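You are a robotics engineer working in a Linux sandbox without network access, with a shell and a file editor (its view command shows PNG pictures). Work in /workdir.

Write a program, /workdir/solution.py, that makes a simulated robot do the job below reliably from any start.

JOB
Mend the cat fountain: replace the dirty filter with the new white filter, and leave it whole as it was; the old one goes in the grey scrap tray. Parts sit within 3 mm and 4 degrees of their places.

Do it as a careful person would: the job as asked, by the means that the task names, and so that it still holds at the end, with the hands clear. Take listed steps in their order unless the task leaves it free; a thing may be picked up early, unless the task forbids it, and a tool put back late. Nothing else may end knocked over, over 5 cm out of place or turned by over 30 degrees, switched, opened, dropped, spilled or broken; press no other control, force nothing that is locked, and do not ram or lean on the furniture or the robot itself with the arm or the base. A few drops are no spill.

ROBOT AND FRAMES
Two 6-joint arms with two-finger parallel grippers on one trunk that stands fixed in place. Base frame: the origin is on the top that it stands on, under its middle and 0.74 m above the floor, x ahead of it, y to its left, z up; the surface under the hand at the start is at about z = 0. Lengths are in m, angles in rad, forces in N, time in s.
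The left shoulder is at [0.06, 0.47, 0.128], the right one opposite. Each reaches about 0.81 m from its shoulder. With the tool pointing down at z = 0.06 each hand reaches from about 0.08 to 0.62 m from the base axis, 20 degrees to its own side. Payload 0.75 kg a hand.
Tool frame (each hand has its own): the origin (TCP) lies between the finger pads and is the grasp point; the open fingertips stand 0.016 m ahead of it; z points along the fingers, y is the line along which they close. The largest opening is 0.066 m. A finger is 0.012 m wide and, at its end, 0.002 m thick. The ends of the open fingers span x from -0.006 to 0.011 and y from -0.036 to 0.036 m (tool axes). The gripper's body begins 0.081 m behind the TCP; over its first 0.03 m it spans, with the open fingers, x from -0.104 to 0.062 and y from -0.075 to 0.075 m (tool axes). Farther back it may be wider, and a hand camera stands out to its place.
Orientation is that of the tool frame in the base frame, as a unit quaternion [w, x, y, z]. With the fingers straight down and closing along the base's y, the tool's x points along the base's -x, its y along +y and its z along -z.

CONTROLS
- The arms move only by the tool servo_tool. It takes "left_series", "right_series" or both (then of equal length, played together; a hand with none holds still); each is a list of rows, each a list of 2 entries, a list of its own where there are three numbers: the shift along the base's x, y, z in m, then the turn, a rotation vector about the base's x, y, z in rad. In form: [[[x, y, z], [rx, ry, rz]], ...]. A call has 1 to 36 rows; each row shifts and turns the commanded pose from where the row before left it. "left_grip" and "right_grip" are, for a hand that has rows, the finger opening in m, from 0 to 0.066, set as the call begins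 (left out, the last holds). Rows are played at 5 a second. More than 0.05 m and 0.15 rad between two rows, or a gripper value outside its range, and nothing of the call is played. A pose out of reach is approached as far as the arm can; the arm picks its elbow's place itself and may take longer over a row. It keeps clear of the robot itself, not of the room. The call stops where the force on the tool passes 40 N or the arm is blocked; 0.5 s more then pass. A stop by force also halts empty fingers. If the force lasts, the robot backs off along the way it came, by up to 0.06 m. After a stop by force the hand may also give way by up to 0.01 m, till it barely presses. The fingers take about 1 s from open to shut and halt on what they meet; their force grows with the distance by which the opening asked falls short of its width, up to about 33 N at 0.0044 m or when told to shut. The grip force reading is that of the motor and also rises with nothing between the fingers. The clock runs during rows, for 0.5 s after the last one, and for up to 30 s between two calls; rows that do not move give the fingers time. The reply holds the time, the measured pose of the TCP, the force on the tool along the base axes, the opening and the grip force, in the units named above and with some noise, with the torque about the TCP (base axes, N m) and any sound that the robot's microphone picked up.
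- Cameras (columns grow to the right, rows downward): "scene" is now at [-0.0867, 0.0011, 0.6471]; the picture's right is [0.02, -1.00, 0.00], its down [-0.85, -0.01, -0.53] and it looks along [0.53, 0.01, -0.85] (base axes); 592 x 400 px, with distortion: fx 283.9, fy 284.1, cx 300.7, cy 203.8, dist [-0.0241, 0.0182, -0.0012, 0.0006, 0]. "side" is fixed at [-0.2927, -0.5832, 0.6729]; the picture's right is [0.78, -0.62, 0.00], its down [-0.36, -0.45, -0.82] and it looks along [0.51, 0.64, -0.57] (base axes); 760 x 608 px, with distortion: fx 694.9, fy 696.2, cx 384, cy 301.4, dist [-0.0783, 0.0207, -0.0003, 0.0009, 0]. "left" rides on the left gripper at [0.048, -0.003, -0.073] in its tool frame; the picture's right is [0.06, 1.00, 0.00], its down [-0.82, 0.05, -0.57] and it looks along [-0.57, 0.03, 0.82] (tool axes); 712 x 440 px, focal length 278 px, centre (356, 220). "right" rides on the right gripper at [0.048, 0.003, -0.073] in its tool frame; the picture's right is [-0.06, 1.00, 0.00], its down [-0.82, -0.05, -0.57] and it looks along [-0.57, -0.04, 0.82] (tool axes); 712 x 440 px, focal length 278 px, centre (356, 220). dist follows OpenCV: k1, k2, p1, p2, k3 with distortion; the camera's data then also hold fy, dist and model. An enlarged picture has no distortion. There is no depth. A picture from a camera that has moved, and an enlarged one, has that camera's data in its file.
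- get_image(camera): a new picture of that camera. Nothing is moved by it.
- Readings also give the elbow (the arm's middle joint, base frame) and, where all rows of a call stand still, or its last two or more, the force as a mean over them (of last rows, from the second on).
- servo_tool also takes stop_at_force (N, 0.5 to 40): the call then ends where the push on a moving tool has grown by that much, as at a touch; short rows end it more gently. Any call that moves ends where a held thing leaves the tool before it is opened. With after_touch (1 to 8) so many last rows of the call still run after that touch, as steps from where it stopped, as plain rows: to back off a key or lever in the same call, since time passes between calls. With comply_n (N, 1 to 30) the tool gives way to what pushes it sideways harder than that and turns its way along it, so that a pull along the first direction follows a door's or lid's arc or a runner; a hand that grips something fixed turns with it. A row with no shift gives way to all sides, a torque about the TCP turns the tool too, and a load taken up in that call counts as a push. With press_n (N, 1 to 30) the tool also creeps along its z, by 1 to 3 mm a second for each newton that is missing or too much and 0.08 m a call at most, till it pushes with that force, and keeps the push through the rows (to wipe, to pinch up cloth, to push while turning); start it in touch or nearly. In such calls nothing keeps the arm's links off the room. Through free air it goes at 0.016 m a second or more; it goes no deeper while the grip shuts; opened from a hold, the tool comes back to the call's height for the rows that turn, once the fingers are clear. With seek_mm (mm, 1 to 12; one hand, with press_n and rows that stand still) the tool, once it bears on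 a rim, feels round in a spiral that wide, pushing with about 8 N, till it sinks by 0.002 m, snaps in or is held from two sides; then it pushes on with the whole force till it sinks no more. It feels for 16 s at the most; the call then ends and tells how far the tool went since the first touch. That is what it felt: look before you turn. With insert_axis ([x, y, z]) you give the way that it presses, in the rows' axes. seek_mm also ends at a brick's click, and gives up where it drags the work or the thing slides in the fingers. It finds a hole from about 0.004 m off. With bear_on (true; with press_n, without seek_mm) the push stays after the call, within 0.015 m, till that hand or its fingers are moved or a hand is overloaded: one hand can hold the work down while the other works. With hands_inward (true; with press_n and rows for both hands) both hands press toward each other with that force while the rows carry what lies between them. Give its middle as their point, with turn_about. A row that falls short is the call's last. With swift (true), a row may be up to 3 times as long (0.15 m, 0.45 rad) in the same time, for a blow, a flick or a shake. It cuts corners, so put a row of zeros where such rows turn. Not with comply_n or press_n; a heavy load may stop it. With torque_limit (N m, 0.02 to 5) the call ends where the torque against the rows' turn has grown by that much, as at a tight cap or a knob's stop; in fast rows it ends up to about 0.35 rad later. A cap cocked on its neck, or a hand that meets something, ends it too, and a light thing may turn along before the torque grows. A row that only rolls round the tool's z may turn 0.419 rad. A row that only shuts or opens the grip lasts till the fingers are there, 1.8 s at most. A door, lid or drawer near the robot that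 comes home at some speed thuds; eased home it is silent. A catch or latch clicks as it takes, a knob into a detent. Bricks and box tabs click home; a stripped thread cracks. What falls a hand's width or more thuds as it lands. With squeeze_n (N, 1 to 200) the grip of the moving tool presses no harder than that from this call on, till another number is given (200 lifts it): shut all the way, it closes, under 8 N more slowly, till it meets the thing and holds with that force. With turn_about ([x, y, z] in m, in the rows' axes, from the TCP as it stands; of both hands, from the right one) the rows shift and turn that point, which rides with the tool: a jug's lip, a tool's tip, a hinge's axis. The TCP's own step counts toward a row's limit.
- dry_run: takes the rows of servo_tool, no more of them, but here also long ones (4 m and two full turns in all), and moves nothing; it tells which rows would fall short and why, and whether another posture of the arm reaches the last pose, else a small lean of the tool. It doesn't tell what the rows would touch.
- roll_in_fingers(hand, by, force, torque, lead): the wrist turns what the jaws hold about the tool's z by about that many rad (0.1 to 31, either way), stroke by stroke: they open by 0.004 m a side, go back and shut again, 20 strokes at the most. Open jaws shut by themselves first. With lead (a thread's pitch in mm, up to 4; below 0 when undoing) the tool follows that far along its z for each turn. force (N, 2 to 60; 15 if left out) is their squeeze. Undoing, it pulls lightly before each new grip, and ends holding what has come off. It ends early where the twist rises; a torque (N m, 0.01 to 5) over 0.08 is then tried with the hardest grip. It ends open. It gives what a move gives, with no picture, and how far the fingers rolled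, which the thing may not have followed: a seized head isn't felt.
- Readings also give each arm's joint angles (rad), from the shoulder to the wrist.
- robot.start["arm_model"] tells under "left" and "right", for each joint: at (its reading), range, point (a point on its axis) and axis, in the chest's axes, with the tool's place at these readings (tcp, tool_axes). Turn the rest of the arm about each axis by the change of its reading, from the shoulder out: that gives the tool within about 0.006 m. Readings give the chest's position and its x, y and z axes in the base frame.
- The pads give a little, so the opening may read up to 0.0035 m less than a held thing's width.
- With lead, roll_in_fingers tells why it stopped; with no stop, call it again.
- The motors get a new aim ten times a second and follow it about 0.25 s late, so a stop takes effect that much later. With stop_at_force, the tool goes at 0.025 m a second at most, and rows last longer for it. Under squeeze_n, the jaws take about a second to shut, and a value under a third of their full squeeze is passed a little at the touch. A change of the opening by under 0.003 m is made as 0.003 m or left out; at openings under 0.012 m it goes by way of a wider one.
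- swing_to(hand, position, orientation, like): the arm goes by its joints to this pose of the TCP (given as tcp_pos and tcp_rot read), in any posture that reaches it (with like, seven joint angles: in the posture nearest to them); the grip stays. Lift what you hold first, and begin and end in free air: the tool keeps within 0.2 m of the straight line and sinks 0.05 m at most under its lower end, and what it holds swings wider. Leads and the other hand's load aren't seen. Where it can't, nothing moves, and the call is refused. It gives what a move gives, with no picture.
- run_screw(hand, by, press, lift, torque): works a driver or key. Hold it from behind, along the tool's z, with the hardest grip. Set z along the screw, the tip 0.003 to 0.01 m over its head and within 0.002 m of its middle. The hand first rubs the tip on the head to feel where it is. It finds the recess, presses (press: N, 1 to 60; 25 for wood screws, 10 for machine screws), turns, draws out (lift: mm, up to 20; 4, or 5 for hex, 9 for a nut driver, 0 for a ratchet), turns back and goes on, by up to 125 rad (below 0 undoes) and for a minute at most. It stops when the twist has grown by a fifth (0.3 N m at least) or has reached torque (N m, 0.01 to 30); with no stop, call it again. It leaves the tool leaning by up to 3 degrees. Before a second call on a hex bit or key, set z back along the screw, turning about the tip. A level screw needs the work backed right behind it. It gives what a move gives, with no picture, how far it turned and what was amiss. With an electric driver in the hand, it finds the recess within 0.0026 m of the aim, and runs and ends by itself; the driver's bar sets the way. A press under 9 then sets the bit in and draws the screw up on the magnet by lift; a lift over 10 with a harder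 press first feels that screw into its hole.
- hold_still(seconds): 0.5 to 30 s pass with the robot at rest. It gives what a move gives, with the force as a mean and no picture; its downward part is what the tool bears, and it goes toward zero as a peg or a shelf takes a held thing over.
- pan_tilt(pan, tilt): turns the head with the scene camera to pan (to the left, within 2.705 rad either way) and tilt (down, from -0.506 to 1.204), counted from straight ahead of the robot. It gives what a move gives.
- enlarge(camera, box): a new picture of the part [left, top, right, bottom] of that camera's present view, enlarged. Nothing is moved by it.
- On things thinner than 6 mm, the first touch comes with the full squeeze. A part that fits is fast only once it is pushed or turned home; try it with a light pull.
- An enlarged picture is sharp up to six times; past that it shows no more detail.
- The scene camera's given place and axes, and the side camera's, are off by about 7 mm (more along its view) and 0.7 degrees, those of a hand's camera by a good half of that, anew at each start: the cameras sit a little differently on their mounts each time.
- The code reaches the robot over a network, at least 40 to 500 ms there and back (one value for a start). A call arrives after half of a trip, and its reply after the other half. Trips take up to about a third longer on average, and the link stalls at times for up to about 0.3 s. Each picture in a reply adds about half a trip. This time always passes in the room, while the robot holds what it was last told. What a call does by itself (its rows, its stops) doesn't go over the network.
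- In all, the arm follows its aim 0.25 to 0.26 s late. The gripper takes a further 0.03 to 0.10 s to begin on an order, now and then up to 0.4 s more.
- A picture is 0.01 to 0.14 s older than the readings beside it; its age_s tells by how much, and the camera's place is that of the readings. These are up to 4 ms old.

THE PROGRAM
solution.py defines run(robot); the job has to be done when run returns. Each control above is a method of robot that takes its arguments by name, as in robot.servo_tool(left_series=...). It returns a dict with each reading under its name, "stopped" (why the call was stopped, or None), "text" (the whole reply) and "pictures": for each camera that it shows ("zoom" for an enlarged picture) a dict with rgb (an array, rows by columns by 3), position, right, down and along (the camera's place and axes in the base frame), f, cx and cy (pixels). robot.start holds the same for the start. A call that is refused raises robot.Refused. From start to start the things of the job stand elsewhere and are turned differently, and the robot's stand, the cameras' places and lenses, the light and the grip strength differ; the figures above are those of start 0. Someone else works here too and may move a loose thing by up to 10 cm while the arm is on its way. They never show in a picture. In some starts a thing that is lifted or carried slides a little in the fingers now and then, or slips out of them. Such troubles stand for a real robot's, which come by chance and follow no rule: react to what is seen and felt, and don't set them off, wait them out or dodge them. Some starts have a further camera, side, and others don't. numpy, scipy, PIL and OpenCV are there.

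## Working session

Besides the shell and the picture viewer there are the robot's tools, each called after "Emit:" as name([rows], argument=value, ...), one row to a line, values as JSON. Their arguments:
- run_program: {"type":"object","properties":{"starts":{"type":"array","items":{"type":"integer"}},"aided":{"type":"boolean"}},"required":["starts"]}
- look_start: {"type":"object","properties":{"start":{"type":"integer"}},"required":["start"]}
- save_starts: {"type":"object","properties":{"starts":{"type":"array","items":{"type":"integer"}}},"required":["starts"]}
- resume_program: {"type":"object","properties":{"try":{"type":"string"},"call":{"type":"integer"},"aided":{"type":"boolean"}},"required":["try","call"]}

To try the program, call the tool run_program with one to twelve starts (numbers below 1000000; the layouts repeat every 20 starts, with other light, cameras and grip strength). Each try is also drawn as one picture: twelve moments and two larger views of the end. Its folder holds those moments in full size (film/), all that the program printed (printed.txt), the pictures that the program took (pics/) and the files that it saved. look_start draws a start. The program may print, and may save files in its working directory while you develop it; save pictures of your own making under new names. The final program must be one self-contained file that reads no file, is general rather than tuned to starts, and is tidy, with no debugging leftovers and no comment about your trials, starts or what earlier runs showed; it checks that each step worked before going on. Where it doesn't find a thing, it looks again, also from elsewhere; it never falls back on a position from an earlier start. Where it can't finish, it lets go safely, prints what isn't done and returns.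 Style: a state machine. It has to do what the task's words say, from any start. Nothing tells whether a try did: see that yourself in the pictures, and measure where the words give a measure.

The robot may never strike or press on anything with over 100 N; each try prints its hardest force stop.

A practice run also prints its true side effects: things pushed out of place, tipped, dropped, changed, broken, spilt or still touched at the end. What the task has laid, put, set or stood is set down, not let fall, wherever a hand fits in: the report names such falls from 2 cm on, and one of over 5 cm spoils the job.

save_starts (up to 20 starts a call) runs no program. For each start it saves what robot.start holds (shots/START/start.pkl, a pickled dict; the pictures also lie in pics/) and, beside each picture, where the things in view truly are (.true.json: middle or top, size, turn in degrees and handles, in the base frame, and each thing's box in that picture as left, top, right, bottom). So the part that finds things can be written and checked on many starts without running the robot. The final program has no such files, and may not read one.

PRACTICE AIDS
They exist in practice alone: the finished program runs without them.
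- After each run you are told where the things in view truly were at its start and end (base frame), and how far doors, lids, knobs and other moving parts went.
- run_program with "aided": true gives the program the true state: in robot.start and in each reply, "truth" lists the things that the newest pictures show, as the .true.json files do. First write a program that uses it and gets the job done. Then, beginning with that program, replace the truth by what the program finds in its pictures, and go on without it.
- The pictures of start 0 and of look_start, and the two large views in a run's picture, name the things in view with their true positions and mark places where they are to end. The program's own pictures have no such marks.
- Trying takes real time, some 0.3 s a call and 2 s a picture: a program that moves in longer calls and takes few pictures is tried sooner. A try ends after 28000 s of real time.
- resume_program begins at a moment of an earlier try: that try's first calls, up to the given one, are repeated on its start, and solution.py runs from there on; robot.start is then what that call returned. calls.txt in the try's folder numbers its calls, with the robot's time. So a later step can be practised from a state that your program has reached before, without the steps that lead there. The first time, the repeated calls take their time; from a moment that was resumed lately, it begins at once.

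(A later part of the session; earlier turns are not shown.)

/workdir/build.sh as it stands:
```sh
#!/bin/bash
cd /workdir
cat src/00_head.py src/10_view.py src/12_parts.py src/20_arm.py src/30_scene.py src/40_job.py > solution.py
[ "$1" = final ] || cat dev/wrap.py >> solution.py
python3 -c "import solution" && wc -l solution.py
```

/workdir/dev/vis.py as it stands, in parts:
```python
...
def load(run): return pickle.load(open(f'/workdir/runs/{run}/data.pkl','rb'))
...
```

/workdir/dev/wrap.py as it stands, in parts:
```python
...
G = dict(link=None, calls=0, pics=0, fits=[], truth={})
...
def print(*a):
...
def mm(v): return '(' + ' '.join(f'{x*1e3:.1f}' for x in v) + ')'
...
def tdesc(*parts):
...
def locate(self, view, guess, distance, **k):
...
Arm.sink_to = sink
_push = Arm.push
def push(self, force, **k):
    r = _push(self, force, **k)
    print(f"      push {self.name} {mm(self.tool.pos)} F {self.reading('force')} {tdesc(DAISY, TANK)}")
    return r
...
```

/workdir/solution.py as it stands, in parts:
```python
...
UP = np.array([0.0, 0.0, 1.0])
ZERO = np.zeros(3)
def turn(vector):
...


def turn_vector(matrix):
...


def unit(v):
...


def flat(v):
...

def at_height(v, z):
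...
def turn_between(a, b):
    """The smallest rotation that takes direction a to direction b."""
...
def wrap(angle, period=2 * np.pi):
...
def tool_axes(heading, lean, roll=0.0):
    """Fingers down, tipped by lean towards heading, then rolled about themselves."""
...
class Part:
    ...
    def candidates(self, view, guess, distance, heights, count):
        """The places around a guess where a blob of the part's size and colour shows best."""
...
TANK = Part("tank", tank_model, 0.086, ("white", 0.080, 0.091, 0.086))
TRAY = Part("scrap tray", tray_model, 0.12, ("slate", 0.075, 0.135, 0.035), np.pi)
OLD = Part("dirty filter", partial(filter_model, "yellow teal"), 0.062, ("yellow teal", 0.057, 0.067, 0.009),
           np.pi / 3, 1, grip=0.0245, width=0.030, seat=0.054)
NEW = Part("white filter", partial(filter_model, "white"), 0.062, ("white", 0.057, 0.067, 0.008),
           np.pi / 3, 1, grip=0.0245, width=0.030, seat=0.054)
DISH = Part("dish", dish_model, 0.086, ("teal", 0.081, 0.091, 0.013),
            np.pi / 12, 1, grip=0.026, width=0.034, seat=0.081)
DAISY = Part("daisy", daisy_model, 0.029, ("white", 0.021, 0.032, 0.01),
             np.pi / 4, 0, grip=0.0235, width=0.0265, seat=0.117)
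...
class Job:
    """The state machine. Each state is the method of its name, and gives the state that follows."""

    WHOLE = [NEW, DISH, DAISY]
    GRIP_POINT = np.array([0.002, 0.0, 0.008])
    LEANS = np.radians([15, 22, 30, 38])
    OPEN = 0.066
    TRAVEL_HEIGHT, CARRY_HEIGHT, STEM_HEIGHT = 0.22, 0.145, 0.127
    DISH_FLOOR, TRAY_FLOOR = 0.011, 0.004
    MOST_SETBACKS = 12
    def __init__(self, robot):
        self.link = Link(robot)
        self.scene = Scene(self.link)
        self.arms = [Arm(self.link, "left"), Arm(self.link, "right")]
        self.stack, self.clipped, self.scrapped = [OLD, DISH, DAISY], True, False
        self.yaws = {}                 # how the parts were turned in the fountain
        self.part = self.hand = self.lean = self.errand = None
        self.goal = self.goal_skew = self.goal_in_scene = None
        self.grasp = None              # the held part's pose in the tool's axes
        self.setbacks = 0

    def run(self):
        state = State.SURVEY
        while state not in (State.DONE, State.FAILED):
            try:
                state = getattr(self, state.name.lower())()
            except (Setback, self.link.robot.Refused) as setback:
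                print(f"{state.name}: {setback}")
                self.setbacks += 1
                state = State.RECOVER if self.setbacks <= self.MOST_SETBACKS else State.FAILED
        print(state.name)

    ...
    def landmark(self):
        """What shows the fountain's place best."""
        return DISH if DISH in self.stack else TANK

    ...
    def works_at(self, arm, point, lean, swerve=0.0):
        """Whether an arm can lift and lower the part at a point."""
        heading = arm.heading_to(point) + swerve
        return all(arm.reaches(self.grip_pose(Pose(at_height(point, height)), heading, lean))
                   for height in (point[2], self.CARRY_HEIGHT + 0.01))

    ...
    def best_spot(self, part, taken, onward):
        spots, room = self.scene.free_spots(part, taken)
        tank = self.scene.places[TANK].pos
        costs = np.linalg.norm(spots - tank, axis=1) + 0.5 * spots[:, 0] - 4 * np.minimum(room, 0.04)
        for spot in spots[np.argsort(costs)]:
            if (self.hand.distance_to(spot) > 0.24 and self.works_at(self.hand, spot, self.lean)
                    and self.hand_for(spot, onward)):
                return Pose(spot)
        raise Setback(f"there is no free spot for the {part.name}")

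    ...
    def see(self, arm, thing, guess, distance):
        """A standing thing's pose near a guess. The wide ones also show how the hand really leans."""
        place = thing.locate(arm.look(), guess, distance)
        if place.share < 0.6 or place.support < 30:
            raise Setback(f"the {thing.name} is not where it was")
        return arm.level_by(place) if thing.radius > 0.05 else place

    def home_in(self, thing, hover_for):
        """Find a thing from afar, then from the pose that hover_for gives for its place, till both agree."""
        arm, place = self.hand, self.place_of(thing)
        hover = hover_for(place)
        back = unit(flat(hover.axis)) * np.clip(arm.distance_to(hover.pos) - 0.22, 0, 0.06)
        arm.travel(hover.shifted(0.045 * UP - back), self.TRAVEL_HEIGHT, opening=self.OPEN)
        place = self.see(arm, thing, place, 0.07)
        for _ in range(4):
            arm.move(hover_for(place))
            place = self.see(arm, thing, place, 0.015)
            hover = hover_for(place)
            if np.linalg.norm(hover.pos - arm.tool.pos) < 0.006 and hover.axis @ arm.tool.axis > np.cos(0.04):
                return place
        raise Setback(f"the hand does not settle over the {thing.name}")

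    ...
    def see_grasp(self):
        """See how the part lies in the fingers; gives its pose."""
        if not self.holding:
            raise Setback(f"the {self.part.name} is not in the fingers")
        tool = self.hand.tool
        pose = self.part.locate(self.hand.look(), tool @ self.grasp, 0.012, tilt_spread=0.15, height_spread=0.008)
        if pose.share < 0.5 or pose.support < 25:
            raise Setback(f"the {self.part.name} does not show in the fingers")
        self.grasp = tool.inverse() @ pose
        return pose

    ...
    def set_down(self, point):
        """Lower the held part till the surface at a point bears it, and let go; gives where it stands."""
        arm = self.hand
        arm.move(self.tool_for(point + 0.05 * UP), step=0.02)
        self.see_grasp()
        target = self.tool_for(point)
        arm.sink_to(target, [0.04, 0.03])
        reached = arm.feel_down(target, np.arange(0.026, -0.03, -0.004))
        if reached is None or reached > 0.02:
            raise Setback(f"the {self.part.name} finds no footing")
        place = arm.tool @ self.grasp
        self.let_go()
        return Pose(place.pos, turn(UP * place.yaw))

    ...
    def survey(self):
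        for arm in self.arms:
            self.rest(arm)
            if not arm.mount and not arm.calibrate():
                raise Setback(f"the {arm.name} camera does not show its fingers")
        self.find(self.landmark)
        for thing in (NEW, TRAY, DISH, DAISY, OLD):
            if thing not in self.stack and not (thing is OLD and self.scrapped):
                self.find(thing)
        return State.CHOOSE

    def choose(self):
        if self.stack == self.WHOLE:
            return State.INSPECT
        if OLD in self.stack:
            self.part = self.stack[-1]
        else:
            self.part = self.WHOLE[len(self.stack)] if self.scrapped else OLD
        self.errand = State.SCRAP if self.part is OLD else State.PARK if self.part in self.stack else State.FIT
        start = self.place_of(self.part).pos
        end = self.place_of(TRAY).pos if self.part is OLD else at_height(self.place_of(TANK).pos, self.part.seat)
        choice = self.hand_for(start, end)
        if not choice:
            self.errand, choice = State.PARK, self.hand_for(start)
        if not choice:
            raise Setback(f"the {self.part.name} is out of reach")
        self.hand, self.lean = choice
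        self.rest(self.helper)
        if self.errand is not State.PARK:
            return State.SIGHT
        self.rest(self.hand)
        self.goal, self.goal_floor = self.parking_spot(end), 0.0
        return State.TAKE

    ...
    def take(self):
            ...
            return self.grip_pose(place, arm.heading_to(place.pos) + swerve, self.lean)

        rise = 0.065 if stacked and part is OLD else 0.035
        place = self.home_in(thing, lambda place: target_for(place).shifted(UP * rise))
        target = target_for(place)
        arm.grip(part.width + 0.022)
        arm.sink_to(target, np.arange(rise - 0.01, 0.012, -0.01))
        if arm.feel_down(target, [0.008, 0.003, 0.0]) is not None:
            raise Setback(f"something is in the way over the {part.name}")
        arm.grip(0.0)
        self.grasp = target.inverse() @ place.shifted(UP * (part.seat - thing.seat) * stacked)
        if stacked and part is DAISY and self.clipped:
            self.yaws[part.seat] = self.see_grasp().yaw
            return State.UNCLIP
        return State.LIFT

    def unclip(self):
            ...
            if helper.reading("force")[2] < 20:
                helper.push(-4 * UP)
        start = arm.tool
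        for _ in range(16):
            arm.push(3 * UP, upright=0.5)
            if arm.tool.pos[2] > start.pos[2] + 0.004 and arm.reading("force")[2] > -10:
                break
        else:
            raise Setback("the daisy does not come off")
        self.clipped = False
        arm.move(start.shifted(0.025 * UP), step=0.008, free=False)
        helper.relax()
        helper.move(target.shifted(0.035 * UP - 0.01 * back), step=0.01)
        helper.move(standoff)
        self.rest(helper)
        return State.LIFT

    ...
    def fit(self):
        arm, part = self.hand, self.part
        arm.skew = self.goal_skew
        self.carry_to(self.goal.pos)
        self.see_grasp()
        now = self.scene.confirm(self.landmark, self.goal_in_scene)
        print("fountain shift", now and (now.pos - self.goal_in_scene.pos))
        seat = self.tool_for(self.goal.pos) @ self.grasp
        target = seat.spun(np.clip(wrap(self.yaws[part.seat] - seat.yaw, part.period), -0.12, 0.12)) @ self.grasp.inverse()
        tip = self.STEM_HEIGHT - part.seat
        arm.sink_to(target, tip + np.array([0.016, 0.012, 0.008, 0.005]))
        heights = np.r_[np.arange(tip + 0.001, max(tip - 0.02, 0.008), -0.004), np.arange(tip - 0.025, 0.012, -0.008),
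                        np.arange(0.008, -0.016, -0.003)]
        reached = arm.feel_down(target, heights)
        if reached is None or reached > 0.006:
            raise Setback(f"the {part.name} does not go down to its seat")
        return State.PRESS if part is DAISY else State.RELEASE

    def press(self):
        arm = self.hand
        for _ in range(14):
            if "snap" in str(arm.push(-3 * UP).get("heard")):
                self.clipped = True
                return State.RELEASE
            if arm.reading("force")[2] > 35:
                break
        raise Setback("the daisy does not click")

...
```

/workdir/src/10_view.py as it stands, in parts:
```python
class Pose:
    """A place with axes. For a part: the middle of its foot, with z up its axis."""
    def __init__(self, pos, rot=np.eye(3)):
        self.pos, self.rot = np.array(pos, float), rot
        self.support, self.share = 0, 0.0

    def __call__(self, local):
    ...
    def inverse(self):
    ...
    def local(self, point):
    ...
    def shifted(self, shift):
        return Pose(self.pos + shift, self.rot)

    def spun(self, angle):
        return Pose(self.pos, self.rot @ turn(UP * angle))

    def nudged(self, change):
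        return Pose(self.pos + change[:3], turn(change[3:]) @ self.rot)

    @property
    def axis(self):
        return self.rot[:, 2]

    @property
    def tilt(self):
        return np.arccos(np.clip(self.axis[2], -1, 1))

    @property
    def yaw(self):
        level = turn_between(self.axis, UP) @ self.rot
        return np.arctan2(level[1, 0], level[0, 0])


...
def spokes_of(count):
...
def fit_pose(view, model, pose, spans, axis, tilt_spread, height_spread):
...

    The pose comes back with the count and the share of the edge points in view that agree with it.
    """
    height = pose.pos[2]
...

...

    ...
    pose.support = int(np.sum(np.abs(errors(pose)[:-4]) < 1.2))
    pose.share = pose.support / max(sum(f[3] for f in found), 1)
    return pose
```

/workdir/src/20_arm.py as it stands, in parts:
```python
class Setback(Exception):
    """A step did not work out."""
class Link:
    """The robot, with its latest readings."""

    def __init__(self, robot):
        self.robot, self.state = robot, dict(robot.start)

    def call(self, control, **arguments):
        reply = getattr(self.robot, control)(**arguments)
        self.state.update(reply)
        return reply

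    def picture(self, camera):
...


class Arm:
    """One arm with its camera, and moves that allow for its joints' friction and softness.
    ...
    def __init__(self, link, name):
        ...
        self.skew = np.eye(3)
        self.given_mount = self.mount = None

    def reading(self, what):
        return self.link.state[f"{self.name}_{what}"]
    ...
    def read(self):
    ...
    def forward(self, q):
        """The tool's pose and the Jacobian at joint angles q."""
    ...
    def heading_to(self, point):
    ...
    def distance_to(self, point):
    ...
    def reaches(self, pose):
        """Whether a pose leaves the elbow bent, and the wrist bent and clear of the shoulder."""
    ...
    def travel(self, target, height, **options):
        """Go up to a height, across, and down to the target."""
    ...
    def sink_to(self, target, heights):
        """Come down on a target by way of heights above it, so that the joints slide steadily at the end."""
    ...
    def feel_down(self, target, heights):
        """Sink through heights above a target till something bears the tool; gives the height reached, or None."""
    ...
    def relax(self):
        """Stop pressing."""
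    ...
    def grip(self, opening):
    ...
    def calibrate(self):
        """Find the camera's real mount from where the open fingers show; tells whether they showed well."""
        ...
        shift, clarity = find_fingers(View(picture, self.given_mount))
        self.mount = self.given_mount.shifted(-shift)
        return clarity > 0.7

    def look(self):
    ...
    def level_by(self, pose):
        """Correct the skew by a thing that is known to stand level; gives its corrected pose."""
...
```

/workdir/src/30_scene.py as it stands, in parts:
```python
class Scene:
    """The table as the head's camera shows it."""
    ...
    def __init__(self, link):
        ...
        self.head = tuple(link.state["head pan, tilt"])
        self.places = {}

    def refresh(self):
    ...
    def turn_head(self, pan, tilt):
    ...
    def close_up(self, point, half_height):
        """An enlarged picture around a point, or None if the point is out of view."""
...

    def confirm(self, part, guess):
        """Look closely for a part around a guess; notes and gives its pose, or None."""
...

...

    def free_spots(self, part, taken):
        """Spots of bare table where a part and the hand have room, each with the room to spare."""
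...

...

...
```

```bash
cd /workdir; python3 - <<'E'
def sub(p,a,b):
    s=open(p).read(); assert s.count(a)==1,(p,a,s.count(a)); open(p,'w').write(s.replace(a,b))
V='src/10_view.py'
sub(V,"        self.support, self.share = 0, 0.0\n","        self.support = self.in_view = 0\n")
sub(V,'''    @property
    def axis(self):''','''    @property
    def share(self):
        return min(self.support / max(self.in_view, 1), 1.0)

    @property
    def axis(self):''')
sub(V,"    pose.share = pose.support / max(sum(f[3] for f in found), 1)\n","    pose.in_view = sum(f[3] for f in found)\n")
sub(V,"The pose comes back with the count and the share of the edge points in view that agree with it.","The pose comes back with the counts of the edge points that are in view and of those that support it.")
A='src/20_arm.py'
sub(A,'''        self.robot, self.state = robot, dict(robot.start)
''','''        self.robot, self.state, self.heard = robot, dict(robot.start), ""
''')
sub(A,'''        self.state.update(reply)
''','''        self.state.update(reply)
        self.heard += str(reply.get("heard") or "")
''')
sub(A,'"""The robot, with its latest readings."""','"""The robot, with its latest readings and the sounds it has heard."""')
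sub(A,'''        self.given_mount = self.mount = None
''','''        self.given_mount = self.mount = None
        self.way_back = []
''')
sub(A,'''        self.mount = self.given_mount.shifted(-shift)
        return clarity > 0.7
''','''        self.mount = self.given_mount.shifted(-shift) if clarity > 0.7 else None
        return self.mount is not None
''')
S='src/30_scene.py'
s=open(S).read()
a=s.index('    def confirm'); b=s.index('    def free_spots')
s=s[:a]+'''    def measure(self, part, guess):
        """The best fit in a close-up around a guess, slid along the line of sight to the guess's height."""
        view = self.close_up(guess(UP * part.blob[3]), part.radius + 0.04)
        if view is None:
            return Pose(guess.pos)
        fit = part.locate(view, guess, 0.03, tilt_spread=0.02, height_spread=0.012)
        ray, rise = fit(UP * part.blob[3]) - view.camera.pos, guess.pos[2] - fit.pos[2]
        pose = Pose(fit.pos + ray * rise / ray[2], turn(UP * fit.yaw))
        pose.support, pose.in_view = fit.support * (abs(rise) < 0.035), fit.in_view
        return pose

    def confirm(self, part, guess):
        pose = self.measure(part, guess)
        return pose if pose.share > 0.55 and pose.support >= 40 else None

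    def has_moved(self, part, place):
        """Whether a part has left its place, as far as it can be seen past a hand."""
        pose = self.measure(part, place)
        if pose.in_view < 40:
            return False
        return pose.share < 0.25 or np.linalg.norm(pose.pos - place.pos) > 0.008

    def find(self, part, height, known):
        """Look for a part that stands at a height: where it was, all over the table, and with the head turned."""
        found = known and self.confirm(part, Pose(at_height(known.pos, height), known.rot))
        turned = False
        for head in (None, (0.0, 1.2), (0.8, 1.0), (-0.8, 1.0)):
            if found:
                break
            if head:
                self.turn_head(*head)
                turned = True
            guesses = part.candidates(self.view, Pose(self.MIDDLE + UP * height), 0.55, [0.0], 4)
            found = next(filter(None, (self.confirm(part, guess) for guess in guesses)), None)
        if turned:
            self.turn_head(*self.head)
        return found

'''+s[b:]
s=s.replace("        self.places = {}\n","")
open(S,'w').write(s)
E
cat > src/40_job.py <<'E'


class State(Enum):
    SURVEY = auto()   # arms aside; see where everything is
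    CHOOSE = auto()   # settle which part moves next, where to, and by which hand
    HOLD = auto()     # the other hand holds the dish down
    SIGHT = auto()    # see the part's goal from the hand, before the part hides it
    TAKE = auto()     # grip the part
    UNCLIP = auto()   # pull the daisy off the stem
    LIFT = auto()     # raise the part clear
    PARK = auto()     # set it down on a free spot
    SCRAP = auto()    # set it down in the tray
    FIT = auto()      # lower it over the stem
    PRESS = auto()    # press the daisy till it clicks
    RELEASE = auto()  # let go of the fitted part and see that it sits
    RECOVER = auto()  # get clear after a step that did not work
    TRACE = auto()    # find a part that has left the fingers
    DONE = auto()
    FAILED = auto()


class Job:
    """The state machine. Each state is the method of its name, and gives the state that follows."""

    WHOLE = [NEW, DISH, DAISY]
    GRIP_POINT = np.array([0.002, 0.0, 0.008])
    LEANS = np.radians([15, 22, 30, 38])
    OPEN = 0.066
    TRAVEL_HEIGHT, CARRY_HEIGHT, STEM_HEIGHT = 0.22, 0.158, 0.127
    DISH_FLOOR, TRAY_FLOOR = 0.011, 0.004
    MOST_SETBACKS = 12

    def __init__(self, robot):
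        self.link = Link(robot)
        self.scene = Scene(self.link)
        self.arms = [Arm(self.link, "left"), Arm(self.link, "right")]
        self.stack, self.clicked = [OLD, DISH, DAISY], False
        self.places = {}               # where the things stand that are not on the stem
        self.yaws = {}                 # how the part on each seat was turned
        self.part, self.hand, self.lean, self.errand = DAISY, self.arms[0], self.LEANS[0], State.PARK
        self.goal = self.goal_skew = None
        self.grasp = None              # the held part's pose in the tool's axes
        self.astray = False            # whether the part's whereabouts are in doubt
        self.setbacks = 0

    def run(self):
        state = State.SURVEY
        while state not in (State.DONE, State.FAILED):
            try:
                state = getattr(self, state.name.lower())()
            except (Setback, self.link.robot.Refused) as setback:
                print(f"{state.name}: {setback}")
                self.setbacks += 1
                state = State.RECOVER if self.setbacks <= self.MOST_SETBACKS else State.FAILED
        print(state.name)

    # Where things are, and which hand gets there

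    @property
    def landmark(self):
        """What shows the fountain's place best."""
        return DISH if DISH in self.stack else TANK

    @property
    def helper(self):
        return self.arms[self.hand is self.arms[0]]

    @property
    def scrapped(self):
        if OLD in self.stack or OLD not in self.places or TRAY not in self.places:
            return False
        return np.abs(self.places[TRAY].local(self.places[OLD].pos)[:2]).max() < 0.035

    def place_of(self, thing):
        return self.places[TANK].shifted(UP * thing.seat) if thing in self.stack else self.places[thing]

    def grip_pose(self, place, heading, lean):
        rot = tool_axes(heading, lean)
        return Pose(place(UP * self.part.grip) - rot @ self.GRIP_POINT, rot)

    def works_at(self, arm, lean, point, swerve=0.0):
        """Whether an arm can lift and lower the part at a point."""
        heading = arm.heading_to(point) + swerve
        return all(arm.reaches(self.grip_pose(Pose(at_height(point, height)), heading, lean))
                   for height in (point[2], self.CARRY_HEIGHT))

    def hands_for(self, *points):
        """The arms and leans that work at all these points, the handiest first."""
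        arms = sorted(self.arms, key=lambda arm: max(map(arm.distance_to, points)))
        return [(arm, lean) for lean in self.LEANS for arm in arms
                if all(self.works_at(arm, lean, point) for point in points)]

    def destination(self):
        if self.part is OLD:
            return self.places[TRAY].pos
        return self.places[TANK].pos + UP * self.part.seat

    def parking(self, hands):
        """A free spot from which the part can go on later, with the one of these hands that takes it there."""
        taken = [(thing, place) for thing, place in self.places.items() if thing is not self.part]
        for part in [DISH, DAISY] if self.part is DAISY and OLD in self.stack else [self.part]:
            spots, room = self.scene.free_spots(part, taken)
            costs = np.linalg.norm(spots - self.places[TANK].pos, axis=1) + 0.3 * spots[:, 0] - 4 * np.minimum(room, 0.04)
            options = ((Pose(spot), arm, lean) for spot in spots[np.argsort(costs)] for arm, lean in hands
                       if arm.distance_to(spot) > 0.24 and self.works_at(arm, lean, spot)
                       and self.hands_for(spot, self.destination()))
            best = next(options, None)
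            if not best:
                raise Setback(f"there is no free spot for the {part.name}")
            taken.append((part, best[0]))
        return best

    def rest(self, arm):
        while arm.way_back:
            arm.move(arm.way_back.pop(), step=0.02)
        pose = Pose(at_height(arm.shoulder + [0.25, 0, 0], 0.25), tool_axes(0, self.LEANS[0]))
        if np.linalg.norm(arm.tool.pos - pose.pos) > 0.03:
            arm.travel(pose, max(self.TRAVEL_HEIGHT, arm.tool.pos[2]), opening=self.OPEN)

    # Seeing from the hand

    def see(self, arm, thing, guess, distance):
        """A standing thing's pose near a guess. The wide ones also show how the hand really leans."""
        place = thing.locate(arm.look(), guess, distance)
        if place.share < 0.6 or place.support < 30:
            raise Setback(f"the {thing.name} is not where it was")
        return arm.level_by(place) if thing.radius > 0.05 else place

    def home_in(self, arm, thing, hover_for):
        """Find a thing from afar, then from the pose that hover_for gives for its place, till both agree."""
        place = self.place_of(thing)
        hover = hover_for(place)
        back = unit(flat(hover.axis)) * np.clip(arm.distance_to(hover.pos) - 0.22, 0, 0.06)
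        arm.travel(hover.shifted(0.045 * UP - back), self.TRAVEL_HEIGHT, opening=self.OPEN)
        place = self.see(arm, thing, place, 0.07)
        for _ in range(4):
            arm.sink_to(hover_for(place), [0.02, 0.01, 0.0])
            place = self.see(arm, thing, place, 0.015)
            hover = hover_for(place)
            if np.linalg.norm(hover.pos - arm.tool.pos) < 0.006 and hover.axis @ arm.tool.axis > np.cos(0.04):
                return place
        raise Setback(f"the hand does not settle over the {thing.name}")

    # Handling the part

    @property
    def holding(self):
        return self.grasp is not None and abs(self.hand.reading("opening") - self.part.width + 0.002) < 0.005

    def see_grasp(self):
        """See how the part lies in the fingers; gives its pose."""
        if not self.holding:
            raise Setback(f"the {self.part.name} is not in the fingers")
        tool = self.hand.tool
        pose = self.part.locate(self.hand.look(), tool @ self.grasp, 0.012, tilt_spread=0.15, height_spread=0.008)
        if pose.share < 0.5 or pose.support < 25:
            raise Setback(f"the {self.part.name} does not show in the fingers")
        self.grasp = tool.inverse() @ pose
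        return pose

    def tool_for(self, point, yaw=None):
        """The tool's pose that stands the held part upright on a point, turned to a yaw if that is near."""
        rot = tool_axes(self.hand.heading_to(point), self.lean) @ self.grasp.rot
        place = Pose(point, turn_between(rot[:, 2], UP) @ rot)
        if yaw is not None:
            place = place.spun(np.clip(wrap(yaw - place.yaw, self.part.period), -0.12, 0.12))
        return place @ self.grasp.inverse()

    def carry_to_goal(self):
        self.hand.move(self.tool_for(at_height(self.goal.pos, self.CARRY_HEIGHT)), step=0.02)

    def set_down(self):
        """Lower the held part till the surface at its goal bears it, let go, and see that it stands there."""
        arm, point = self.hand, self.goal.pos
        arm.move(self.tool_for(point + 0.06 * UP), step=0.02)
        self.see_grasp()
        target = self.tool_for(point)
        arm.sink_to(target, [0.05, 0.042])
        reached = arm.feel_down(target, np.r_[np.arange(0.037, 0.015, -0.005), np.arange(0.013, -0.03, -0.003)])
        if reached is None or reached > 0.018:
            raise Setback(f"the {self.part.name} finds no footing")
        place = arm.tool @ self.grasp
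        self.places[self.part] = Pose(flat(place.pos), turn(UP * place.yaw))
        self.let_go()
        self.astray = False

    def let_go(self):
        arm = self.hand
        arm.relax()
        arm.grip(self.part.width + 0.022)
        self.grasp = None
        arm.move(arm.tool.shifted(0.04 * UP), step=0.01)
        arm.grip(self.OPEN)

    # The states

    def survey(self):
        for arm in (self.hand, self.helper):
            self.rest(arm)
            if not arm.mount and not arm.calibrate():
                raise Setback(f"the {arm.name} camera does not show its fingers")
        self.scene.refresh()
        if self.astray:
            return State.TRACE
        for thing in (TANK, TRAY, OLD, NEW, DISH, DAISY):
            if thing not in self.stack:
                sought = self.landmark if thing is TANK else thing
                place = self.scene.find(sought, sought.seat if sought in self.stack else 0.0, self.places.get(thing))
                if not place:
                    raise Setback(f"the {sought.name} is not to be seen")
                self.places[thing] = Pose(flat(place.pos), place.rot)
        return State.CHOOSE

    def choose(self):
        if self.stack != self.WHOLE[:len(self.stack)] or (self.stack == self.WHOLE and not self.clicked):
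            self.part = self.stack[-1]
        elif not self.scrapped:
            self.part = OLD
        elif self.stack != self.WHOLE:
            self.part = self.WHOLE[len(self.stack)]
        else:
            return State.DONE
        start = self.place_of(self.part).pos
        hands = self.hands_for(start, self.destination())
        if hands and (self.part is OLD or self.part not in self.stack):
            self.errand = State.SCRAP if self.part is OLD else State.FIT
            self.hand, self.lean = hands[0]
            return State.SIGHT
        hands = self.hands_for(start)
        if not hands:
            raise Setback(f"the {self.part.name} is out of reach")
        self.errand = State.PARK
        self.goal, self.hand, self.lean = self.parking([(arm, lean) for arm, lean in hands if lean < hands[0][1] + 0.2])
        return State.HOLD if self.part is DAISY and DAISY in self.stack else State.TAKE

    def hold(self):
        """The hand rolls over, so that its bracket keeps below the other hand, and stands astride the dish's boss."""
        arm = self.helper
        heading = arm.heading_to(self.places[TANK].pos) - 0.38 * arm.side
        rot, ahead = tool_axes(heading, np.radians(50), arm.side * np.pi), turn(UP * heading)[:, 0]

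        def astride(dish):
            return Pose(dish.pos + self.DISH_FLOOR * UP - 0.018 * ahead - 0.016 * rot[:, 2], rot)

        halfway = Pose(at_height(self.places[TANK].pos - 0.18 * ahead, 0.25),
                       tool_axes(heading, np.radians(25), arm.side * np.pi / 2))
        arm.way_back = [halfway]
        arm.move(halfway)
        target = astride(self.home_in(arm, DISH, lambda dish: astride(dish).shifted(0.055 * UP)))
        arm.way_back += [target.shifted(0.035 * UP - 0.09 * ahead), target.shifted(0.02 * UP)]
        arm.sink_to(target, [0.045])
        reached = arm.feel_down(target, np.r_[0.037, 0.029, 0.021, 0.014, np.arange(0.009, -0.015, -0.003)])
        if reached is None or reached > 0.008:
            raise Setback("the other hand does not come down on the dish")
        for _ in range(4):
            if arm.reading("force")[2] < 14:
                arm.push(-3 * UP)
        return State.TAKE

    def sight(self):
        arm = self.hand
        thing = TRAY if self.errand is State.SCRAP else self.landmark

        def hover_for(place):
            foot = place.pos + UP * (0.1 if thing is TRAY else self.STEM_HEIGHT + 0.005 - thing.seat)
            return self.grip_pose(Pose(foot), arm.heading_to(foot), self.lean)

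        place = self.home_in(arm, thing, hover_for)
        self.goal = place.shifted(UP * (self.TRAY_FLOOR if thing is TRAY else self.part.seat - thing.seat))
        self.goal_skew = arm.skew
        return State.TAKE

    def take(self):
        arm, part = self.hand, self.part
        thing = self.landmark if part in self.stack else part
        above = UP * (part.seat - thing.seat)

        def target_for(place):
            swerve = 0.0
            if self.errand is State.FIT:
                turned = arm.heading_to(self.goal.pos) - arm.heading_to(place.pos)
                swerve = wrap(place.yaw + turned - self.yaws[part.seat], part.period)
            if not self.works_at(arm, self.lean, place.pos, swerve):
                swerve = 0.0
            return self.grip_pose(place.shifted(above), arm.heading_to(place.pos) + swerve, self.lean)

        rise = 0.065 if thing is TANK else 0.035
        place = self.home_in(arm, thing, lambda place: target_for(place).shifted(UP * rise))
        target = target_for(place)
        arm.grip(part.width + 0.022)
        arm.sink_to(target, np.arange(rise - 0.01, 0.018, -0.01))
        if arm.feel_down(target, [0.016, 0.009, 0.004, 0.0]) is not None:
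            raise Setback(f"something is in the way over the {part.name}")
        self.grasp, self.astray = target.inverse() @ place.shifted(above), True
        arm.grip(0.0)
        pose = self.see_grasp()
        if part in self.stack:
            self.yaws.setdefault(part.seat, pose.yaw)
        return State.UNCLIP if part is DAISY and part in self.stack else State.LIFT

    def unclip(self):
        arm, start = self.hand, self.hand.tool
        self.link.heard = ""
        for _ in range(18):
            arm.push(3 * UP, upright=0.5)
            if "pop" in self.link.heard or (arm.tool.pos[2] > start.pos[2] + 0.005 and arm.reading("force")[2] > -6):
                break
        else:
            raise Setback("the daisy does not come off")
        arm.move(start.shifted(0.035 * UP), step=0.008, free=False)
        self.see_grasp()
        self.stack.remove(DAISY)
        self.helper.relax()
        self.rest(self.helper)
        return State.LIFT

    def lift(self):
        arm = self.hand
        foot = (arm.tool @ self.grasp).pos
        arm.move(arm.tool.shifted(UP * max(self.CARRY_HEIGHT - foot[2], 0.005)), step=0.012)
        self.see_grasp()
        if self.part in self.stack:
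            self.stack.remove(self.part)
        self.places.pop(self.part, None)
        return self.errand

    def park(self):
        self.carry_to_goal()
        self.set_down()
        return State.SURVEY

    def scrap(self):
        self.hand.skew = self.goal_skew
        self.carry_to_goal()
        if self.scene.has_moved(TRAY, self.places[TRAY]):
            raise Setback("the tray has moved")
        self.set_down()
        return State.SURVEY

    def fit(self):
        """Where the part catches on the stem, the hand tries a little to each side."""
        arm, part = self.hand, self.part
        arm.skew = self.goal_skew
        self.carry_to_goal()
        if self.scene.has_moved(self.landmark, self.place_of(self.landmark)):
            raise Setback("the fountain has moved")
        self.link.heard = ""
        top = self.STEM_HEIGHT - part.seat + 0.005
        arm.sink_to(self.tool_for(self.goal.pos, self.yaws[part.seat]), [top + 0.016])
        for offset in np.r_[[ZERO], 0.002 * spokes_of(6)[[0, 3, 1, 4, 2, 5]]]:
            self.see_grasp()
            target = self.tool_for(self.goal.pos + offset, self.yaws[part.seat])
            arm.sink_to(target, top + np.array([0.009, 0.004, 0.0]))
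            heights = np.arange(top - 0.003, -0.015, -0.003)
            past_shoulder = (heights < 0.108 - part.seat) & (heights > 0.008)
            reached = arm.feel_down(target, heights[~past_shoulder | (np.arange(len(heights)) % 2 == 0)])
            if reached is None:
                break
            if reached < 0.005 or "snap" in self.link.heard:
                self.stack.append(part)
                return State.PRESS if part is DAISY else State.RELEASE
            top = reached + 0.002
            arm.move(target.shifted(UP * (top + 0.009)), step=0.006, free=False)
        raise Setback(f"the {part.name} does not go down to its seat")

    def press(self):
        for _ in range(16):
            if "snap" in self.link.heard:
                self.clicked = True
                return State.RELEASE
            self.hand.push(-2.5 * UP)
        raise Setback("the daisy does not click")

    def release(self):
        place = self.hand.tool @ self.grasp
        self.let_go()
        place = self.part.locate(self.hand.look(), place, 0.01)
        if place.share < 0.55 or np.linalg.norm(place.pos - self.goal.pos) > 0.005 or place.tilt > 0.06:
            raise Setback(f"the {self.part.name} does not sit right")
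        self.astray = False
        return State.SURVEY

    def recover(self):
        """A part that is still in the fingers is parked. Then all is looked over anew."""
        if self.holding and self.part not in self.stack:
            self.hand.relax()
            self.rest(self.helper)
            self.errand, self.goal = State.PARK, self.parking([(self.hand, self.lean)])[0]
            return State.LIFT
        if self.grasp:
            self.let_go()
        return State.SURVEY

    def trace(self):
        part = self.part
        if part in self.stack:
            self.stack.remove(part)
        place = self.scene.find(part, 0.0, self.places.pop(part, None))
        if place and np.linalg.norm(place.pos - self.places[TANK].pos) > 0.1:
            self.places[part] = place
        else:
            self.stack.append(part)
        self.astray = False
        return State.SURVEY


def run(robot):
    Job(robot).run()
E
python3 - <<'E'
def sub(p,a,b):
    s=open(p).read(); assert s.count(a)==1,(p,a,s.count(a)); open(p,'w').write(s.replace(a,b))
W='/workdir/dev/wrap.py'
sub(W,"{tdesc(DAISY, TANK)}","{tdesc(DAISY, DISH, TANK)}")
sub(W,"_push = Arm.push","""_move = Arm.move
def move(self, target, **k):
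    _move(self, target, **k)
    if k.get('free') is False: print(f"        step #{G['calls']} z {target.pos[2]*1e3:.1f} off {mm(self.tool.pos-target.pos)} F {self.reading('force')} {tdesc(G['job'].part)}")
Arm.move = move
_push = Arm.push""")
E
./build.sh
cat > dev/sim.py <<'E'
# ideal-kinematics check of the hold path: joint angles along it, for all layouts
import pickle,json,sys
exec(open('/workdir/solution.py').read().split('# ---------------- dev')[0])
np.set_printoptions(precision=2,suppress=True,linewidth=200)
for s in (0,3,5,8,9,12):
    S=pickle.load(open(f'shots/{s}/start.pkl','rb')); R=type('R',(),{})(); R.start=S
    c=np.array([t for t in json.load(open(f'shots/{s}/pics/000_scene.true.json'))['things'] if 'tank' in t['name']][0]['centre'])*[1,1,0]
    for arm in Job(R).arms:
        heading = arm.heading_to(c) - 0.38 * arm.side
        rot, ahead = tool_axes(heading, np.radians(50), arm.side * np.pi), turn(UP * heading)[:, 0]
        target=Pose(c+UP*0.092-0.018*ahead-0.016*rot[:,2],rot)
        halfway = Pose(at_height(c - 0.18 * ahead, 0.25), tool_axes(heading, np.radians(25), arm.side * np.pi / 2))
        rest=Pose(at_height(arm.shoulder + [0.25, 0, 0], 0.25), tool_axes(0, 0.26))
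        look=target.shifted(0.1*UP-0.06*ahead)
        P=[rest,halfway,Pose(at_height(look.pos,0.22),rot),look,target.shifted(0.075*UP),target,target.shifted(0.02*UP),target.shifted(0.035*UP-0.09*ahead),halfway,rest]
        q=arm.inverse(rest,arm.joints); Q=[]; err=0
        for a,b in zip(P,P[1:]):
            for t in np.linspace(0,1,15):
                p=Pose(a.pos+t*(b.pos-a.pos),turn(t*turn_vector(b.rot@a.rot.T))@a.rot); q=arm.inverse(p,q); Q.append(q); err=max(err,np.linalg.norm(arm.forward(q)[0].pos-p.pos))
        Q=np.array(Q); print(s,arm.name,round(arm.distance_to(c),2),'min',Q.min(0),'max',Q.max(0),'at target',Q[74],'err',round(err,4))
E
python3 dev/sim.py
```

```text
1186 solution.py
0 left 0.44 min [ 0.   -0.69  2.   -0.    0.47 -4.97] max [ 0.9  -0.01  2.47  1.41  1.4  -0.  ] at target [ 0.9  -0.01  2.3   1.41  0.47 -4.97] err 0.0
0 right 0.57 min [-0.   -0.62  1.65  0.    0.46 -4.69] max [ 1.07  0.32  2.11  1.15  1.4  -0.  ] at target [ 1.07  0.32  1.83  1.15  0.46 -4.62] err 0.0
3 left 0.38 min [-0.   -0.78  2.01  0.    0.51 -5.03] max [ 0.92 -0.19  2.61  1.42  1.42 -0.  ] at target [ 0.92 -0.19  2.5   1.42  0.51 -5.03] err 0.0
3 right 0.59 min [-0.   -0.53  1.56 -0.08  0.47 -0.  ] max [1.19 0.39 2.01 1.09 1.66 4.01] at target [1.19 0.39 1.72 1.06 0.47 1.76] err 0.0
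5 left 0.53 min [-0.   -0.6   1.76 -0.    0.45 -4.75] max [ 0.9   0.23  2.19  1.24  1.4  -0.  ] at target [ 0.9   0.23  1.96  1.24  0.45 -4.73] err 0.0
5 right 0.53 min [ 0.   -0.6   1.77 -0.    0.45 -4.75] max [ 0.89  0.23  2.2   1.24  1.4  -0.  ] at target [ 0.89  0.23  1.97  1.24  0.45 -4.74] err 0.0
8 left 0.6 min [-0.   -0.53  1.51 -0.08  0.48 -0.  ] max [1.15 0.42 2.01 1.08 1.66 4.02] at target [1.15 0.42 1.66 1.03 0.48 1.8 ] err 0.0
8 right 0.39 min [ 0.   -0.76  2.01 -0.    0.51 -5.03] max [ 0.86 -0.17  2.6   1.43  1.41 -0.  ] at target [ 0.86 -0.17  2.48  1.43  0.51 -5.03] err 0.0
9 left 0.34 min [-0.02 -0.85  2.01  0.    0.58 -5.03] max [ 0.66 -0.34  2.7   1.36  1.56 -0.  ] at target [ 0.66 -0.34  2.64  1.36  0.58 -5.03] err 0.0
9 right 0.67 min [-0.   -0.53  1.18 -0.09  0.55 -0.  ] max [1.19 0.62 2.01 0.94 1.65 4.08] at target [1.19 0.62 1.31 0.8  0.55 2.07] err 0.0
12 left 0.36 min [ 0.   -0.78  2.01  0.    0.55 -5.03] max [ 0.76 -0.27  2.67  1.4   1.49 -0.  ] at target [ 0.76 -0.27  2.58  1.4   0.55 -5.03] err 0.0
12 right 0.64 min [-0.   -0.53  1.35 -0.09  0.51 -0.  ] max [1.18 0.53 2.01 1.01 1.66 4.06] at target [1.18 0.53 1.47 0.9  0.51 1.95] err 0.0
```

```bash
cd /workdir; sed -i 's/P=\[rest,halfway,/P=[rest,/; s/,halfway,rest\]/,Pose(at_height(target.pos-0.09*ahead,0.22),rot),rest]/; s/Q\[74\]/Q[59]/' dev/sim.py; python3 dev/sim.py
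```

```text
0 left 0.44 min [ 0.   -0.53  1.97 -0.    0.47 -0.  ] max [ 0.9  -0.01  2.47  1.41  1.53  1.91] at target [ 0.9  -0.01  2.3   1.41  0.47  1.31] err 0.0
0 right 0.57 min [-0.   -0.53  1.71  0.    0.46 -0.  ] max [1.07 0.32 2.08 1.15 1.5  2.04] at target [1.07 0.32 1.83 1.15 0.46 1.66] err 0.0
3 left 0.38 min [-0.   -0.64  2.    0.    0.51 -0.  ] max [ 0.92 -0.19  2.61  1.42  1.57  1.86] at target [ 0.92 -0.19  2.5   1.42  0.51  1.25] err 0.0
3 right 0.59 min [-0.   -0.53  1.6   0.    0.47 -0.  ] max [1.19 0.39 2.01 1.09 1.51 2.1 ] at target [1.19 0.39 1.72 1.06 0.47 1.76] err 0.0
5 left 0.53 min [-0.   -0.53  1.85 -0.    0.45 -0.  ] max [0.9  0.23 2.19 1.24 1.49 2.  ] at target [0.9  0.23 1.96 1.24 0.45 1.55] err 0.0
5 right 0.53 min [ 0.   -0.53  1.86 -0.    0.45 -0.  ] max [0.89 0.23 2.2  1.24 1.49 2.  ] at target [0.89 0.23 1.97 1.24 0.45 1.54] err 0.0
8 left 0.6 min [-0.   -0.53  1.54  0.    0.48 -0.  ] max [1.15 0.42 2.01 1.08 1.51 2.13] at target [1.15 0.42 1.66 1.03 0.48 1.8 ] err 0.0
8 right 0.39 min [ 0.   -0.62  1.99 -0.    0.51 -0.  ] max [ 0.86 -0.17  2.6   1.43  1.55  1.86] at target [ 0.86 -0.17  2.48  1.43  0.51  1.25] err 0.0
9 left 0.34 min [ 0.   -0.78  2.   -0.    0.58 -0.  ] max [ 0.66 -0.34  2.7   1.36  1.57  1.79] at target [ 0.66 -0.34  2.64  1.36  0.58  1.26] err 0.0
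9 right 0.67 min [-0.   -0.53  1.18 -0.    0.55 -0.  ] max [1.19 0.62 2.01 0.94 1.5  2.3 ] at target [1.19 0.62 1.31 0.8  0.55 2.07] err 0.0
12 left 0.36 min [ 0.   -0.72  2.    0.    0.55 -0.  ] max [ 0.76 -0.27  2.67  1.4   1.57  1.82] at target [ 0.76 -0.27  2.58  1.4   0.55  1.25] err 0.0
12 right 0.64 min [-0.   -0.53  1.35  0.    0.51 -0.  ] max [1.18 0.53 2.01 1.01 1.5  2.22] at target [1.18 0.53 1.47 0.9  0.51 1.95] err 0.0
```

```bash
cd /workdir; python3 - <<'E'
def sub(p,a,b):
    s=open(p).read(); assert s.count(a)==1,(p,a,s.count(a)); open(p,'w').write(s.replace(a,b))
J='src/40_job.py'
sub(J,'''        halfway = Pose(at_height(self.places[TANK].pos - 0.18 * ahead, 0.25),
                       tool_axes(heading, np.radians(25), arm.side * np.pi / 2))
        arm.way_back = [halfway]
        arm.move(halfway)
''','')
sub(J,"arm.way_back += [","arm.way_back = [")
sub(J,"np.radians(50), arm.side * np.pi)","np.radians(50), np.pi)")
E
./build.sh
```

```text
1182 solution.py
```

Emit:
run_program(starts=[1,2,4,7], aided=true)

```text
start 1: the program ran to its end; ended at 404 s after 294 calls; force stops 0; side effects: none; picture: runs/019_start1/film.png
truly, at the start (base frame, m): fountain tank middle [0.264, 0.022, 0.064], turned -86.0 degrees; white filter middle [0.267, 0.262, 0.016], turned -94.0 degrees; teal dish middle [0.264, 0.022, 0.098], turned -86.0 degrees; daisy spout middle [0.264, 0.022, 0.131], turned -86.0 degrees; scrap top [0.321, -0.286, 0.004], turned -90.0 degrees; leaflet middle [0.557, 0.041, 0.133], turned -86.0 degrees; grey scrap tray middle [0.321, -0.286, 0.018], turned -90.0 degrees
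truly, at the end (base frame, m): fountain tank middle [0.263, 0.022, 0.064], turned -87.0 degrees; white filter middle [0.267, 0.262, 0.016], turned -94.0 degrees; teal dish middle [0.1, 0.162, 0.017], turned -105.0 degrees; daisy spout middle [0.152, -0.142, 0.014], turned -78.0 degrees; dirty filter middle [0.316, -0.281, 0.02], turned -118.0 degrees; scrap top [0.321, -0.286, 0.004], turned -90.0 degrees; grey scrap tray middle [0.321, -0.286, 0.018], turned -90.0 degrees
CHOOSE: there is no free spot for the dirty filter
CHOOSE: there is no free spot for the dirty filter
CHOOSE: there is no free spot for the dirty filter
CHOOSE: there is no free spot for the dirty filter
CHOOSE: there is no free spot for the dirty filter
CHOOSE: there is no free spot for the dirty filter
CHOOSE: there is no free spot for the dirty filter
CHOOSE: there is no free spot for the dirty filter
CHOOSE: there is no free spot for the dirty filter
CHOOSE: there is no free spot for the dirty filter
CHOOSE: there is no free spot for the dirty filter
CHOOSE: there is no free spot for the dirty filter
CHOOSE: there is no free spot for the dirty filter
FAILED

start 2: the program ran to its end; ended at 708 s after 452 calls; force stops 0; side effects: cf flower is still touched; picture: runs/019_start2/film.png
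truly, at the start (base frame, m): fountain tank middle [0.286, 0.013, 0.064], turned -100.0 degrees; white filter middle [0.286, 0.26, 0.016], turned -125.0 degrees; teal dish middle [0.286, 0.013, 0.098], turned -100.0 degrees; daisy spout middle [0.286, 0.013, 0.131], turned -100.0 degrees; scrap top [0.321, -0.286, 0.004], turned -90.0 degrees; grey scrap tray middle [0.321, -0.286, 0.018], turned -90.0 degrees; leaflet middle [0.575, -0.04, 0.133], turned -100.0 degrees
truly, at the end (base frame, m): fountain tank middle [0.286, 0.012, 0.064], turned -101.0 degrees; white filter middle [0.286, 0.011, 0.069], turned -165.0 degrees; teal dish middle [0.285, 0.012, 0.098], turned -95.0 degrees; daisy spout middle [0.146, 0.115, 0.229], turned -77.0 degrees; dirty filter middle [0.32, -0.283, 0.02], turned -128.0 degrees; scrap top [0.321, -0.286, 0.004], turned -90.0 degrees; grey scrap tray middle [0.321, -0.286, 0.018], turned -90.0 degrees
LIFT: the daisy does not show in the fingers
LIFT: the daisy does not show in the fingers
LIFT: the daisy does not show in the fingers
LIFT: the daisy does not show in the fingers
LIFT: the daisy does not show in the fingers
LIFT: the daisy does not show in the fingers
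LIFT: the daisy does not show in the fingers
LIFT: the daisy does not show in the fingers
LIFT: the daisy does not show in the fingers
LIFT: the daisy does not show in the fingers
LIFT: the daisy does not show in the fingers
LIFT: the daisy does not show in the fingers
LIFT: the daisy does not show in the fingers
FAILED

start 4: the program ran to its end; ended at 661 s after 378 calls; force stops 0; side effects: none; picture: runs/019_start4/film.png
truly, at the start (base frame, m): fountain tank middle [0.23, -0.004, 0.064], turned -98.0 degrees; white filter middle [0.323, 0.201, 0.016], turned -98.0 degrees; teal dish middle [0.23, -0.004, 0.098], turned -98.0 degrees; daisy spout middle [0.23, -0.004, 0.131], turned -98.0 degrees; scrap top [0.25, -0.286, 0.004], turned -90.0 degrees; grey scrap tray middle [0.25, -0.286, 0.018], turned -90.0 degrees; leaflet middle [0.521, -0.043, 0.133], turned -98.0 degrees
truly, at the end (base frame, m): fountain tank middle [0.23, -0.004, 0.064], turned -98.0 degrees; white filter middle [0.231, -0.005, 0.069], turned -93.0 degrees; teal dish middle [0.23, -0.005, 0.098], turned -98.0 degrees; daisy spout middle [0.23, -0.004, 0.131], turned -99.0 degrees; dirty filter middle [0.244, -0.276, 0.02], turned -122.0 degrees; scrap top [0.25, -0.286, 0.004], turned -90.0 degrees; grey scrap tray middle [0.25, -0.286, 0.018], turned -90.0 degrees
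DONE

start 7: the program ran to its end; ended at 546 s after 387 calls; force stops 0; side effects: none; picture: runs/019_start7/film.png
truly, at the start (base frame, m): fountain tank middle [0.22, 0.06, 0.064], turned -81.0 degrees; white filter middle [0.15, 0.297, 0.016], turned -76.0 degrees; teal dish middle [0.22, 0.06, 0.098], turned -81.0 degrees; daisy spout middle [0.22, 0.06, 0.131], turned -81.0 degrees; scrap top [0.25, -0.215, 0.004], turned -90.0 degrees; leaflet middle [0.51, 0.107, 0.133], turned -81.0 degrees; grey scrap tray middle [0.25, -0.215, 0.018], turned -90.0 degrees
truly, at the end (base frame, m): fountain tank middle [0.221, 0.063, 0.064], turned -79.0 degrees; white filter middle [0.222, 0.063, 0.069], turned -73.0 degrees; teal dish middle [0.222, 0.062, 0.098], turned -83.0 degrees; daisy spout middle [0.221, 0.063, 0.131], turned -80.0 degrees; dirty filter middle [0.251, -0.199, 0.02], turned -102.0 degrees; scrap top [0.251, -0.215, 0.004], turned -90.0 degrees; grey scrap tray middle [0.251, -0.215, 0.018], turned -90.0 degrees; leaflet middle [0.51, 0.107, 0.133], turned -81.0 degrees
DONE
```

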